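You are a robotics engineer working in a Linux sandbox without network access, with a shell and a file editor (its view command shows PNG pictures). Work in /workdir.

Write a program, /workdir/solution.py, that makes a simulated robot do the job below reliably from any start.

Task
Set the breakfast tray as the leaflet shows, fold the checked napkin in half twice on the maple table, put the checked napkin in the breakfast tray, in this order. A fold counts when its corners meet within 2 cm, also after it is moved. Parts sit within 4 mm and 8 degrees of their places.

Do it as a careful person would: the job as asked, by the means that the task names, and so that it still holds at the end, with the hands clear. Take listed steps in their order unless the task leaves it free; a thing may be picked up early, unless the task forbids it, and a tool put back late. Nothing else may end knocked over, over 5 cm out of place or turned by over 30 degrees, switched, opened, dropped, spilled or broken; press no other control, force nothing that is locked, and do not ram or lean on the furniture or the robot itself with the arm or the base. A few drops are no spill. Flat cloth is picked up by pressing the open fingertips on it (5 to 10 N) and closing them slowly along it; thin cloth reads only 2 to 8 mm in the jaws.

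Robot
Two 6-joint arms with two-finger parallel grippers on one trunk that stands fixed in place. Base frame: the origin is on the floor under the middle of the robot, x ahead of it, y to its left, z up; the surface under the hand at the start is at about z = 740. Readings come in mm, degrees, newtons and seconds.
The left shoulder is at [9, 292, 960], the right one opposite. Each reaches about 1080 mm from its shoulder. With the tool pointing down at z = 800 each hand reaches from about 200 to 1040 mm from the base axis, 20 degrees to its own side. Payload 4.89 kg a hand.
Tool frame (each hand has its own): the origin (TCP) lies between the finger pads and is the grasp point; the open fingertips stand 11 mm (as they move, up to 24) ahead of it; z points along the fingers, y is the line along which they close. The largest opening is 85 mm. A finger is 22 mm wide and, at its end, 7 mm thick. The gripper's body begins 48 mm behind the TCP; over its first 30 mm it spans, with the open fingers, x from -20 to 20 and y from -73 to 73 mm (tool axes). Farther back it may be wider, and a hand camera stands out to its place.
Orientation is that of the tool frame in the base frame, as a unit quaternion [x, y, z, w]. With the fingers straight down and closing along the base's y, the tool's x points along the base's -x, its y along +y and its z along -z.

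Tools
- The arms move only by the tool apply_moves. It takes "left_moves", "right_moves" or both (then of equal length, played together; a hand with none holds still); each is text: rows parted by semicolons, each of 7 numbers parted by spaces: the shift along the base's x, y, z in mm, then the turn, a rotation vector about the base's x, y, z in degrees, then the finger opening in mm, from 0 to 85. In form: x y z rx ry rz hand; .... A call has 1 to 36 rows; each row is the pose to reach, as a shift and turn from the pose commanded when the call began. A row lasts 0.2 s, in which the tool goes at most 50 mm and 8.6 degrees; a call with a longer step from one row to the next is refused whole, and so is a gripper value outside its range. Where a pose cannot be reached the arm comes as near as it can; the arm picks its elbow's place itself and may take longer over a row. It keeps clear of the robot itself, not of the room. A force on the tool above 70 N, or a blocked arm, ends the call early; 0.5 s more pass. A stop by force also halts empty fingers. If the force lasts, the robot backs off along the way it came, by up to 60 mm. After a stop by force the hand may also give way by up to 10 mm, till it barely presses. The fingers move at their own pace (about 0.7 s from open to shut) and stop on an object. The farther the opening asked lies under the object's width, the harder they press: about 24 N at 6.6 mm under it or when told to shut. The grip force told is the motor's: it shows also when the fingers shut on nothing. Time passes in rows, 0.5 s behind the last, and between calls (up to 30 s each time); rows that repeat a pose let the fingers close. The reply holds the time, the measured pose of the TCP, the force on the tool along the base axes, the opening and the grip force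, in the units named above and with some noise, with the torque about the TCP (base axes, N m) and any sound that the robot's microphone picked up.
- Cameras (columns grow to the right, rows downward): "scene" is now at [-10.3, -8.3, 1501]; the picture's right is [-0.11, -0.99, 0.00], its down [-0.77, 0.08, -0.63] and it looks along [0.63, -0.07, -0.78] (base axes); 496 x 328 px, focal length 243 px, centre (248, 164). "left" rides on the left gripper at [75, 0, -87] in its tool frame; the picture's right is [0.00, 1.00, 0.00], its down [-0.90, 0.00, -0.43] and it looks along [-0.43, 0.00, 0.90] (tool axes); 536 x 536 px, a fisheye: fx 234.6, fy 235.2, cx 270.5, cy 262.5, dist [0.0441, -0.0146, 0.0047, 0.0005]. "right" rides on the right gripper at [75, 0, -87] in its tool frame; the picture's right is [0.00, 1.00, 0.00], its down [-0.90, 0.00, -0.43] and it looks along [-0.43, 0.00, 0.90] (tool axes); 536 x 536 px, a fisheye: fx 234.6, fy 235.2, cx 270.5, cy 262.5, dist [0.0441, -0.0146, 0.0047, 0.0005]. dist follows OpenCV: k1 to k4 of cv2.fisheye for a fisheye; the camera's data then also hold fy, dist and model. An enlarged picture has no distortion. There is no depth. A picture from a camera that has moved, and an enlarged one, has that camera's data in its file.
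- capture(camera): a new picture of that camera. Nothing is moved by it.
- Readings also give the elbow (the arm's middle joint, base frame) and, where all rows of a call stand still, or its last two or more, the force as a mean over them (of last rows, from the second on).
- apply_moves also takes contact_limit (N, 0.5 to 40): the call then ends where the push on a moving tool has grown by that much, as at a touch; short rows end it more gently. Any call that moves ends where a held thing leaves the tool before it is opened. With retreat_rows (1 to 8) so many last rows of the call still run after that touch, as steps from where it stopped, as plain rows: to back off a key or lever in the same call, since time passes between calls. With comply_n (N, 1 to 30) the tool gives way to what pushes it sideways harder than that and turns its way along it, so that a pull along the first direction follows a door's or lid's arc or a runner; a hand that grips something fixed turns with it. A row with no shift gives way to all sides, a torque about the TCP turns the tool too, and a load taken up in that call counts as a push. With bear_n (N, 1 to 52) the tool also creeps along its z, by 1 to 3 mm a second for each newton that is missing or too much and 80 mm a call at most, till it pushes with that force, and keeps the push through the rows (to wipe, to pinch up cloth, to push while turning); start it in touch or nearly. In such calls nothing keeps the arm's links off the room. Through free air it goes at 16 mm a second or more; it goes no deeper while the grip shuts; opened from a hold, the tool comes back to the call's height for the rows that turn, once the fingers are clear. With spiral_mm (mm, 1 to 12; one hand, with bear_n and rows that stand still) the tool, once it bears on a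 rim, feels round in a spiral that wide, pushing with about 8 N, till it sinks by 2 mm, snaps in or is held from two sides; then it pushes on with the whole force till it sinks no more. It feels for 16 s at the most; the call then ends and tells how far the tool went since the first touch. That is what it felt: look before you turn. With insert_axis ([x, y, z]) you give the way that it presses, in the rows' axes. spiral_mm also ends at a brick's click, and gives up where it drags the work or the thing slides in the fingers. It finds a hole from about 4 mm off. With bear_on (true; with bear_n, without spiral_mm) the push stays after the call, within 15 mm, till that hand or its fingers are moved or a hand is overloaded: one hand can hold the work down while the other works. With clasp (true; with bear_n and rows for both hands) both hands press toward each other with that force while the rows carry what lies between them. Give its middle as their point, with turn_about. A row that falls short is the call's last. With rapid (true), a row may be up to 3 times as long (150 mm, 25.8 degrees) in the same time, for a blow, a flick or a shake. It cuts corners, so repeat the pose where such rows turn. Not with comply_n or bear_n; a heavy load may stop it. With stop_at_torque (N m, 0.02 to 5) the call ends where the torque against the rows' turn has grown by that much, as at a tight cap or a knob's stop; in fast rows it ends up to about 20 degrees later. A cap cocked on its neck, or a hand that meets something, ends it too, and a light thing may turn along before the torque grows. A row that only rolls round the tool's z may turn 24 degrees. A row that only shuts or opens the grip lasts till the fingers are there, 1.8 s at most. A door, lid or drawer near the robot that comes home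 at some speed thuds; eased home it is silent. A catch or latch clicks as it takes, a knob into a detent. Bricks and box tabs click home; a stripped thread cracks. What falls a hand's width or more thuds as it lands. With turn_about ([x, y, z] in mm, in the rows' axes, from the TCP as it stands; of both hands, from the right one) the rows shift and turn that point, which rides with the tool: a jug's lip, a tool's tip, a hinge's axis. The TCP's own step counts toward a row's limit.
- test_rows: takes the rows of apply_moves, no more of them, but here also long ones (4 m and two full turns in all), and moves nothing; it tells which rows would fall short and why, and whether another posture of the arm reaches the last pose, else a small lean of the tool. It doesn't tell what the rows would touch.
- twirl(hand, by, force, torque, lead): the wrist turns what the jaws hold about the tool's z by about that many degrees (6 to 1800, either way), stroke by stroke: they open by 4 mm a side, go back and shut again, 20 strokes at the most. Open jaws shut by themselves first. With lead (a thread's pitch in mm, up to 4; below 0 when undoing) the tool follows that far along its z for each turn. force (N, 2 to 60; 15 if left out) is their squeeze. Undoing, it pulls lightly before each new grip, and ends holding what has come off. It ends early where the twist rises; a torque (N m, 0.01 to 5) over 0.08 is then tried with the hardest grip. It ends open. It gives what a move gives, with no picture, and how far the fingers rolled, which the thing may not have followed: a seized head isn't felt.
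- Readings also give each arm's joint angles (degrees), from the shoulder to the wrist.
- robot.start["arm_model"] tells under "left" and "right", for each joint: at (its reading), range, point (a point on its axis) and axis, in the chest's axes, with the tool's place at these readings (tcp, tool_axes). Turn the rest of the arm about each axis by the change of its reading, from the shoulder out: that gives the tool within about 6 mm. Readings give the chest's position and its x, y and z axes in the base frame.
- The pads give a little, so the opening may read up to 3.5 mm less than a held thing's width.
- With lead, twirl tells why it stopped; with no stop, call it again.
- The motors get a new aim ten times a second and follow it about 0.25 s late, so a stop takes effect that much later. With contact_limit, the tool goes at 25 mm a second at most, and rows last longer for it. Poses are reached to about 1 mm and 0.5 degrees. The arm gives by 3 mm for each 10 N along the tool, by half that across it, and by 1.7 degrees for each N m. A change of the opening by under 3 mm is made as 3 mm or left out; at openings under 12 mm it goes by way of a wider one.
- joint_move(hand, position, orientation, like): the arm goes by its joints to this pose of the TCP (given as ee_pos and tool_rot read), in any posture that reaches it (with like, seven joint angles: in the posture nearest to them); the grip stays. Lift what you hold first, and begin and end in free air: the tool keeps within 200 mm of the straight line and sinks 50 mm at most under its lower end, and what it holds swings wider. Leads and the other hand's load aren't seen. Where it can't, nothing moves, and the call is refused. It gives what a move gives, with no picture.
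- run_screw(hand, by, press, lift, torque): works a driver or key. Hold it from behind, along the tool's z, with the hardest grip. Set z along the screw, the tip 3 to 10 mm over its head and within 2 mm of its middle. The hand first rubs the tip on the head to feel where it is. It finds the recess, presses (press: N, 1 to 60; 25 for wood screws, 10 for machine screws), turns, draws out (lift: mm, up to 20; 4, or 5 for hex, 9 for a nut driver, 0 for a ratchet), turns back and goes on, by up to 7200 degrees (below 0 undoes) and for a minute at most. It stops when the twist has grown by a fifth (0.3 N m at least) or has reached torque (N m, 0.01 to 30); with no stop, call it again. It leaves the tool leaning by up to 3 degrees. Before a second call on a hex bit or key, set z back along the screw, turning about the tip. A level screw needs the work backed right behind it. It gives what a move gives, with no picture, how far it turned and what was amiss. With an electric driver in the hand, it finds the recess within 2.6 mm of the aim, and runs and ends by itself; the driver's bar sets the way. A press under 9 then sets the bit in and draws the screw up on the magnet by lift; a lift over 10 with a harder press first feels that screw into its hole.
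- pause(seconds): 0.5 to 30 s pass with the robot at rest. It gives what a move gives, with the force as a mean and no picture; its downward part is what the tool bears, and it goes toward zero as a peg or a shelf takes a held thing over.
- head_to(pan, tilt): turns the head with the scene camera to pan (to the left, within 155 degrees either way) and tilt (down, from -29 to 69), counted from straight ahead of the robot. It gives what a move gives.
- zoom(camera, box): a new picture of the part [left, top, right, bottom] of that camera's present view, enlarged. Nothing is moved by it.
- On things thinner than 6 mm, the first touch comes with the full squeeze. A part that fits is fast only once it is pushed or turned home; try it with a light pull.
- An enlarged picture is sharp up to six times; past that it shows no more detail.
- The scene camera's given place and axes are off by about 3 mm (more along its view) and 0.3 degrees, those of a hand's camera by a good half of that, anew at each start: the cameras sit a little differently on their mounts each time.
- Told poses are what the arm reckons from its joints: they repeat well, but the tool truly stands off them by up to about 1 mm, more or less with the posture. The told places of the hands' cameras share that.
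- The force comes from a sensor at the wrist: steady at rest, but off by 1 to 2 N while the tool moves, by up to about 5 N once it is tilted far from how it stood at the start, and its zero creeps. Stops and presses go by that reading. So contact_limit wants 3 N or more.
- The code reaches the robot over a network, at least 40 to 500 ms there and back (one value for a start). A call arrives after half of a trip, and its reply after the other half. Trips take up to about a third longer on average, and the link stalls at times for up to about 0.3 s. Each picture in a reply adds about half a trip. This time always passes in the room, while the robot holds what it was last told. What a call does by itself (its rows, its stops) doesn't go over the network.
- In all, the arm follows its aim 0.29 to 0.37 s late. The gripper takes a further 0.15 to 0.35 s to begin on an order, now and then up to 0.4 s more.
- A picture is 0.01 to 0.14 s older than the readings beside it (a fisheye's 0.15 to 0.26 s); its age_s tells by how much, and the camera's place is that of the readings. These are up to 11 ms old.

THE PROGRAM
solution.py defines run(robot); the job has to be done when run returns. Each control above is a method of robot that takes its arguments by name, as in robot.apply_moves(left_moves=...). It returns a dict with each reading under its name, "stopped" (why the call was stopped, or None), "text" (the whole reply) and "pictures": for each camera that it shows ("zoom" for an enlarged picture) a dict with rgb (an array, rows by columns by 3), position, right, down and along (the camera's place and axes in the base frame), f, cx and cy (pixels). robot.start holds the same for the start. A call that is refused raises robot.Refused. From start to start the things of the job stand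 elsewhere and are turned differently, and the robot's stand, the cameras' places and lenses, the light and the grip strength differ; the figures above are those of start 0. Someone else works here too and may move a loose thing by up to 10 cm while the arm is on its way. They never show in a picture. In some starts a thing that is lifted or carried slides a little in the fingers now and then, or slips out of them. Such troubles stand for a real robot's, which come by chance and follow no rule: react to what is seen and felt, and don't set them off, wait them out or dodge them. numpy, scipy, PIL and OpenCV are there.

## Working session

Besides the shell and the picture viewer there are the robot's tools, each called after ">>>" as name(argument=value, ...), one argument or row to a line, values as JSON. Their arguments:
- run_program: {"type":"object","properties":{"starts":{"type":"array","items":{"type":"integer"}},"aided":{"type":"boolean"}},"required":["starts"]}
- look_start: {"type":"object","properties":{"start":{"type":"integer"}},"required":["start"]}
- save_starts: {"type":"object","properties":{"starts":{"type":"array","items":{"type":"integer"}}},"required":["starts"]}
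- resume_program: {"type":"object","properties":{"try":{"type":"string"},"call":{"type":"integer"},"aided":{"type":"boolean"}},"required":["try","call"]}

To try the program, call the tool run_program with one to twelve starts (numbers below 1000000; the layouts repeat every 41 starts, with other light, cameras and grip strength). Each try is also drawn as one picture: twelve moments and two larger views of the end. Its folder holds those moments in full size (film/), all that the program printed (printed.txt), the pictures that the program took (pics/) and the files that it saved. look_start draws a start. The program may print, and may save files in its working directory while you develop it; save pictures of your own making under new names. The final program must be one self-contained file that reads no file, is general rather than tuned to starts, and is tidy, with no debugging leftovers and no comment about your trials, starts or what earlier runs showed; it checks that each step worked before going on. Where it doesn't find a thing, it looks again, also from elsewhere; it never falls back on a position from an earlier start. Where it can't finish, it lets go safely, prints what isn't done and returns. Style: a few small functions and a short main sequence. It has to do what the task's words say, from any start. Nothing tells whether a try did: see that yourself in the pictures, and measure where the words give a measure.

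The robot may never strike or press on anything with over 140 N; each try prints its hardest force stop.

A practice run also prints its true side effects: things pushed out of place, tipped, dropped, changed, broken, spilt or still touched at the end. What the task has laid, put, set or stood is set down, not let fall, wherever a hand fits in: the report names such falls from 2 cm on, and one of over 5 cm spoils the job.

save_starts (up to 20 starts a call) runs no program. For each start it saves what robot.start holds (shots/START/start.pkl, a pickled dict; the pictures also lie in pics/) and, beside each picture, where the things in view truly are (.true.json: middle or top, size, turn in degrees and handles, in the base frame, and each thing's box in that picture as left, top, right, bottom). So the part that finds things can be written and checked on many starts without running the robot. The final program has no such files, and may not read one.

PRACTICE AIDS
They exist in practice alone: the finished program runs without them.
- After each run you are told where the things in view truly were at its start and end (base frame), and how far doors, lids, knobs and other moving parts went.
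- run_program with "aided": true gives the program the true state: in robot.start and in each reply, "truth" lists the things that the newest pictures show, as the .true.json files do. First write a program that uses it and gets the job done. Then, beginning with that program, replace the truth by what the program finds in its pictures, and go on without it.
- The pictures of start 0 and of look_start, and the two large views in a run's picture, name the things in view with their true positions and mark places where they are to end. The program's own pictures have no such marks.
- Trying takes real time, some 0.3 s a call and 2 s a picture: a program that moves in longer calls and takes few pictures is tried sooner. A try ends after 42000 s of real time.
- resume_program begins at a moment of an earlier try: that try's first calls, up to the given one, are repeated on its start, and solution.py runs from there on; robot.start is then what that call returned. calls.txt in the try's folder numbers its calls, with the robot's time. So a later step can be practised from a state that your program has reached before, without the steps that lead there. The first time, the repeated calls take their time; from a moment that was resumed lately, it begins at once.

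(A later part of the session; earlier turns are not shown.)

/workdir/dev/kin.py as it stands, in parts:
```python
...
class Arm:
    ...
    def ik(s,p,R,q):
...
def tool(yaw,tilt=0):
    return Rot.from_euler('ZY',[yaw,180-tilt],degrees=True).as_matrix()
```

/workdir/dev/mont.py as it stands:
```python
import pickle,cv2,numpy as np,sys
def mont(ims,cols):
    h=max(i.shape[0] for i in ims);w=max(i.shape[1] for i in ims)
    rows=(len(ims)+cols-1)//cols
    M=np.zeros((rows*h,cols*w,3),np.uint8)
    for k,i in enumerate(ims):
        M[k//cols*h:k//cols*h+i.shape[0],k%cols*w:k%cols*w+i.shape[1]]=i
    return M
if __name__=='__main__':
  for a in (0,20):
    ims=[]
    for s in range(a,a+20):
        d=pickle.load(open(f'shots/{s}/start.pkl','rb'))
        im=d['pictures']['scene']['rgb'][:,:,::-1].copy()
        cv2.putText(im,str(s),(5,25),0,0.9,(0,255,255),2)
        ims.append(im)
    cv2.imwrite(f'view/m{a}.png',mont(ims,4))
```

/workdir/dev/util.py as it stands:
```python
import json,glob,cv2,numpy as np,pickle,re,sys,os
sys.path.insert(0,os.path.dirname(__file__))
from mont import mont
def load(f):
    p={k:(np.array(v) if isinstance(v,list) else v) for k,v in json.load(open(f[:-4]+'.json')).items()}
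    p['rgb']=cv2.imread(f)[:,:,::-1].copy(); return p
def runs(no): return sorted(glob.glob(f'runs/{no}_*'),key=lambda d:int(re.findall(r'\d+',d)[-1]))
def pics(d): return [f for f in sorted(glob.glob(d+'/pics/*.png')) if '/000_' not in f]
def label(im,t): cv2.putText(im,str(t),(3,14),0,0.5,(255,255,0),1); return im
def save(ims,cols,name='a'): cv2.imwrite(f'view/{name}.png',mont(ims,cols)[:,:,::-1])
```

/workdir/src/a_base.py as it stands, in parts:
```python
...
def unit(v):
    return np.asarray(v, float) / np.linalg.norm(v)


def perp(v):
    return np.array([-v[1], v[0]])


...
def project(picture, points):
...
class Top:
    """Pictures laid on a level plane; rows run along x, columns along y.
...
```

View /workdir/view/a.png

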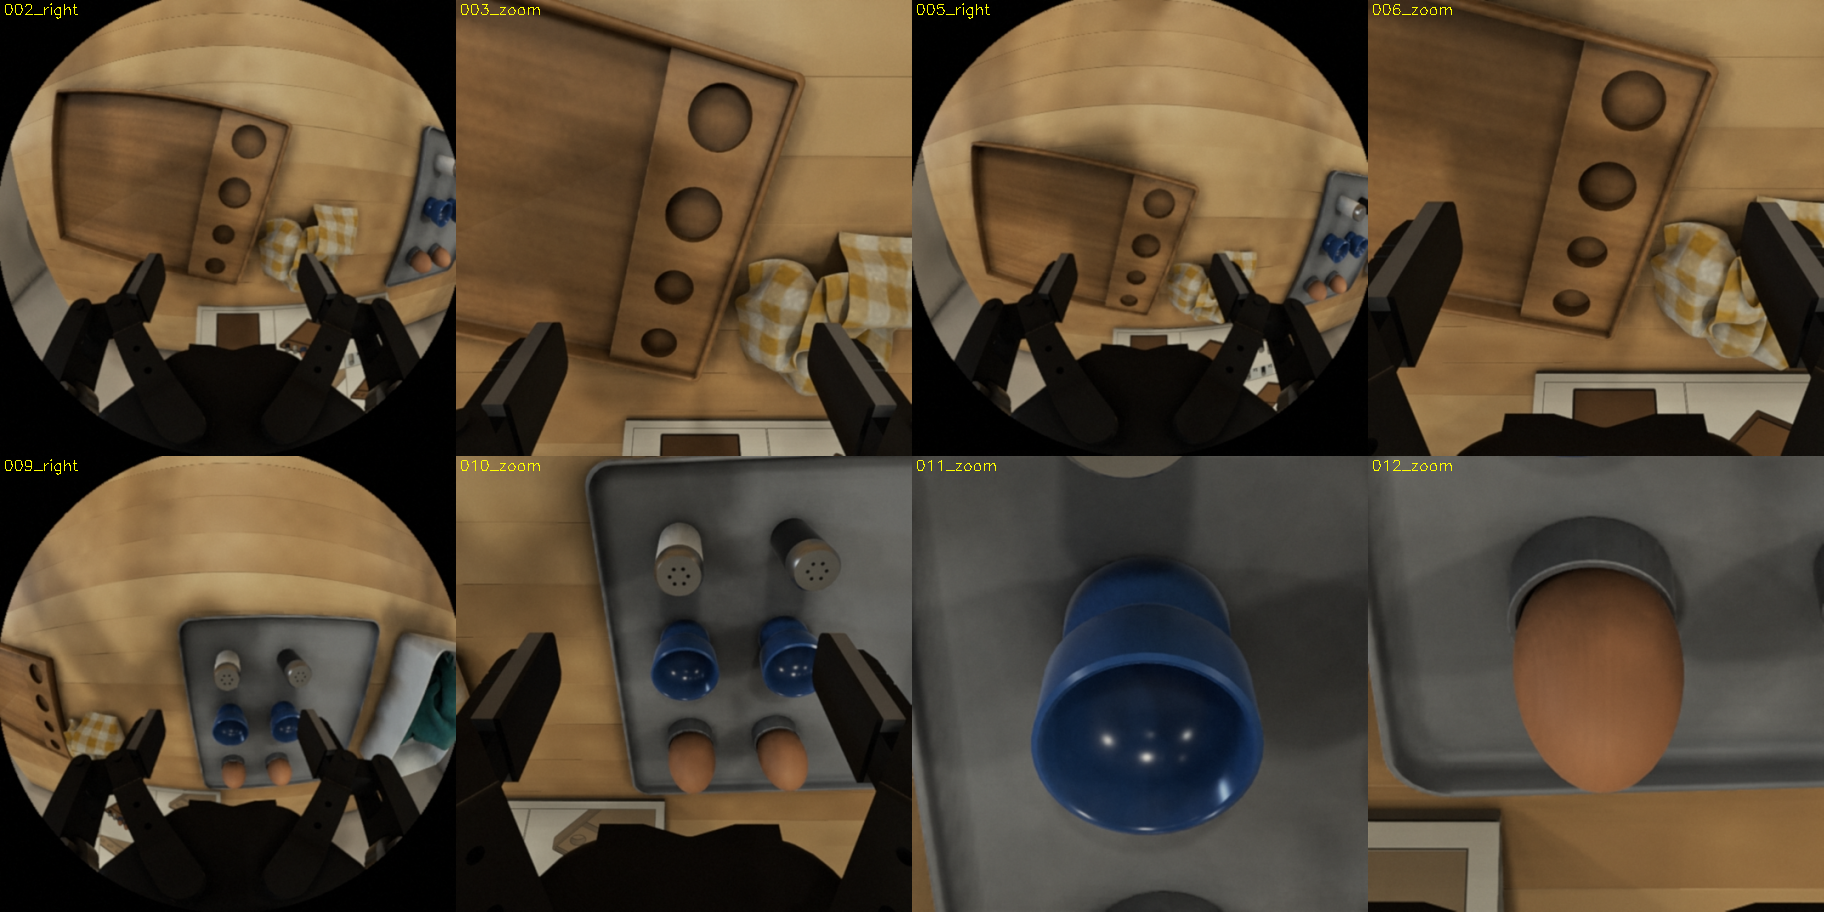

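```bash
cd /workdir; cat > dev/t_prof.py <<'E'
import sys; sys.path.insert(0,'dev')
from util import *
exec(open('src/a_base.py').read())
def side(p,xy,half=40,s=0.15):
    # rectified onto the vertical plane through the part, facing the camera
    d=unit(np.array(xy)-p['position'][:2]); a=np.arange(-half,half,s); z=np.arange(820,725,-s)
    P=np.dstack([xy[0]+perp(d)[0]*a[None,:]+0*z[:,None],xy[1]+perp(d)[1]*a[None,:]+0*z[:,None],z[:,None]+0*a])
    uv=(project(p,P)-.5).astype(np.float32); return cv2.remap(p['rgb'],uv[...,0],uv[...,1],cv2.INTER_CUBIC)
ims=[]
def circles(p,xy,prof):
    im=cv2.resize(p['rgb'],None,fx=1.5,fy=1.5,interpolation=cv2.INTER_CUBIC); im=(255*(im/255)**.7).astype(np.uint8); a=np.linspace(0,6.283,60)
    for z,r in prof:
        for q in project(p,np.c_[xy[0]+r*np.cos(a),xy[1]+r*np.sin(a),744+z+0*a])*1.5: cv2.circle(im,tuple(int(v) for v in q),1,(255,255,0),-1)
    return im
p=load('runs/004_start0/pics/011_zoom.png'); ims.append(circles(p,(720,61),[(0,19.5),(20,21),(44,24.5)]))
p=load('runs/004_start0/pics/012_zoom.png'); ims.append(circles(p,(830,68),[(0,20),(17,20),(25,20.5),(45,14),(56,1)]))
p=load('runs/004_start0/pics/010_zoom.png'); t=Top([p],(635,58),40,801,0.1); ims.append(t.rgb.astype(np.uint8))
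save(ims,3)
E
python dev/t_prof.py; python - <<'E'
import sys; sys.path.insert(0,'/workdir/dev')
import pickle,numpy as np
from kin import *
st=pickle.load(open('/workdir/shots/0/start.pkl','rb')); A=Arm(st['arm_model']['right'],np.array([0,0,960.]))
for tilt in (0,10,20,25,30,35):
    out=[]
    for z in (785,830,900,950,1000):
        q=A.q0.copy(); best=0
        for d in range(600,1100,5):
            az=np.radians(40); p=np.array([60+d*np.cos(az),-420+d*np.sin(az),z])
            q2,ok=A.ik(p,tool(40,tilt),q)
            if not ok: q2,ok=A.ik(p,tool(40,tilt),q2)
            if ok: q=q2; best=d
            else: break
        out.append(best)
    print(tilt,out)
E
```

```text
0 [920, 915, 905, 890, 875]
10 [965, 960, 950, 940, 925]
20 [1000, 1000, 990, 980, 970]
25 [1020, 1015, 1010, 1000, 990]
30 [1030, 1030, 1025, 1020, 1010]
35 [1045, 1045, 1040, 1035, 1025]
```

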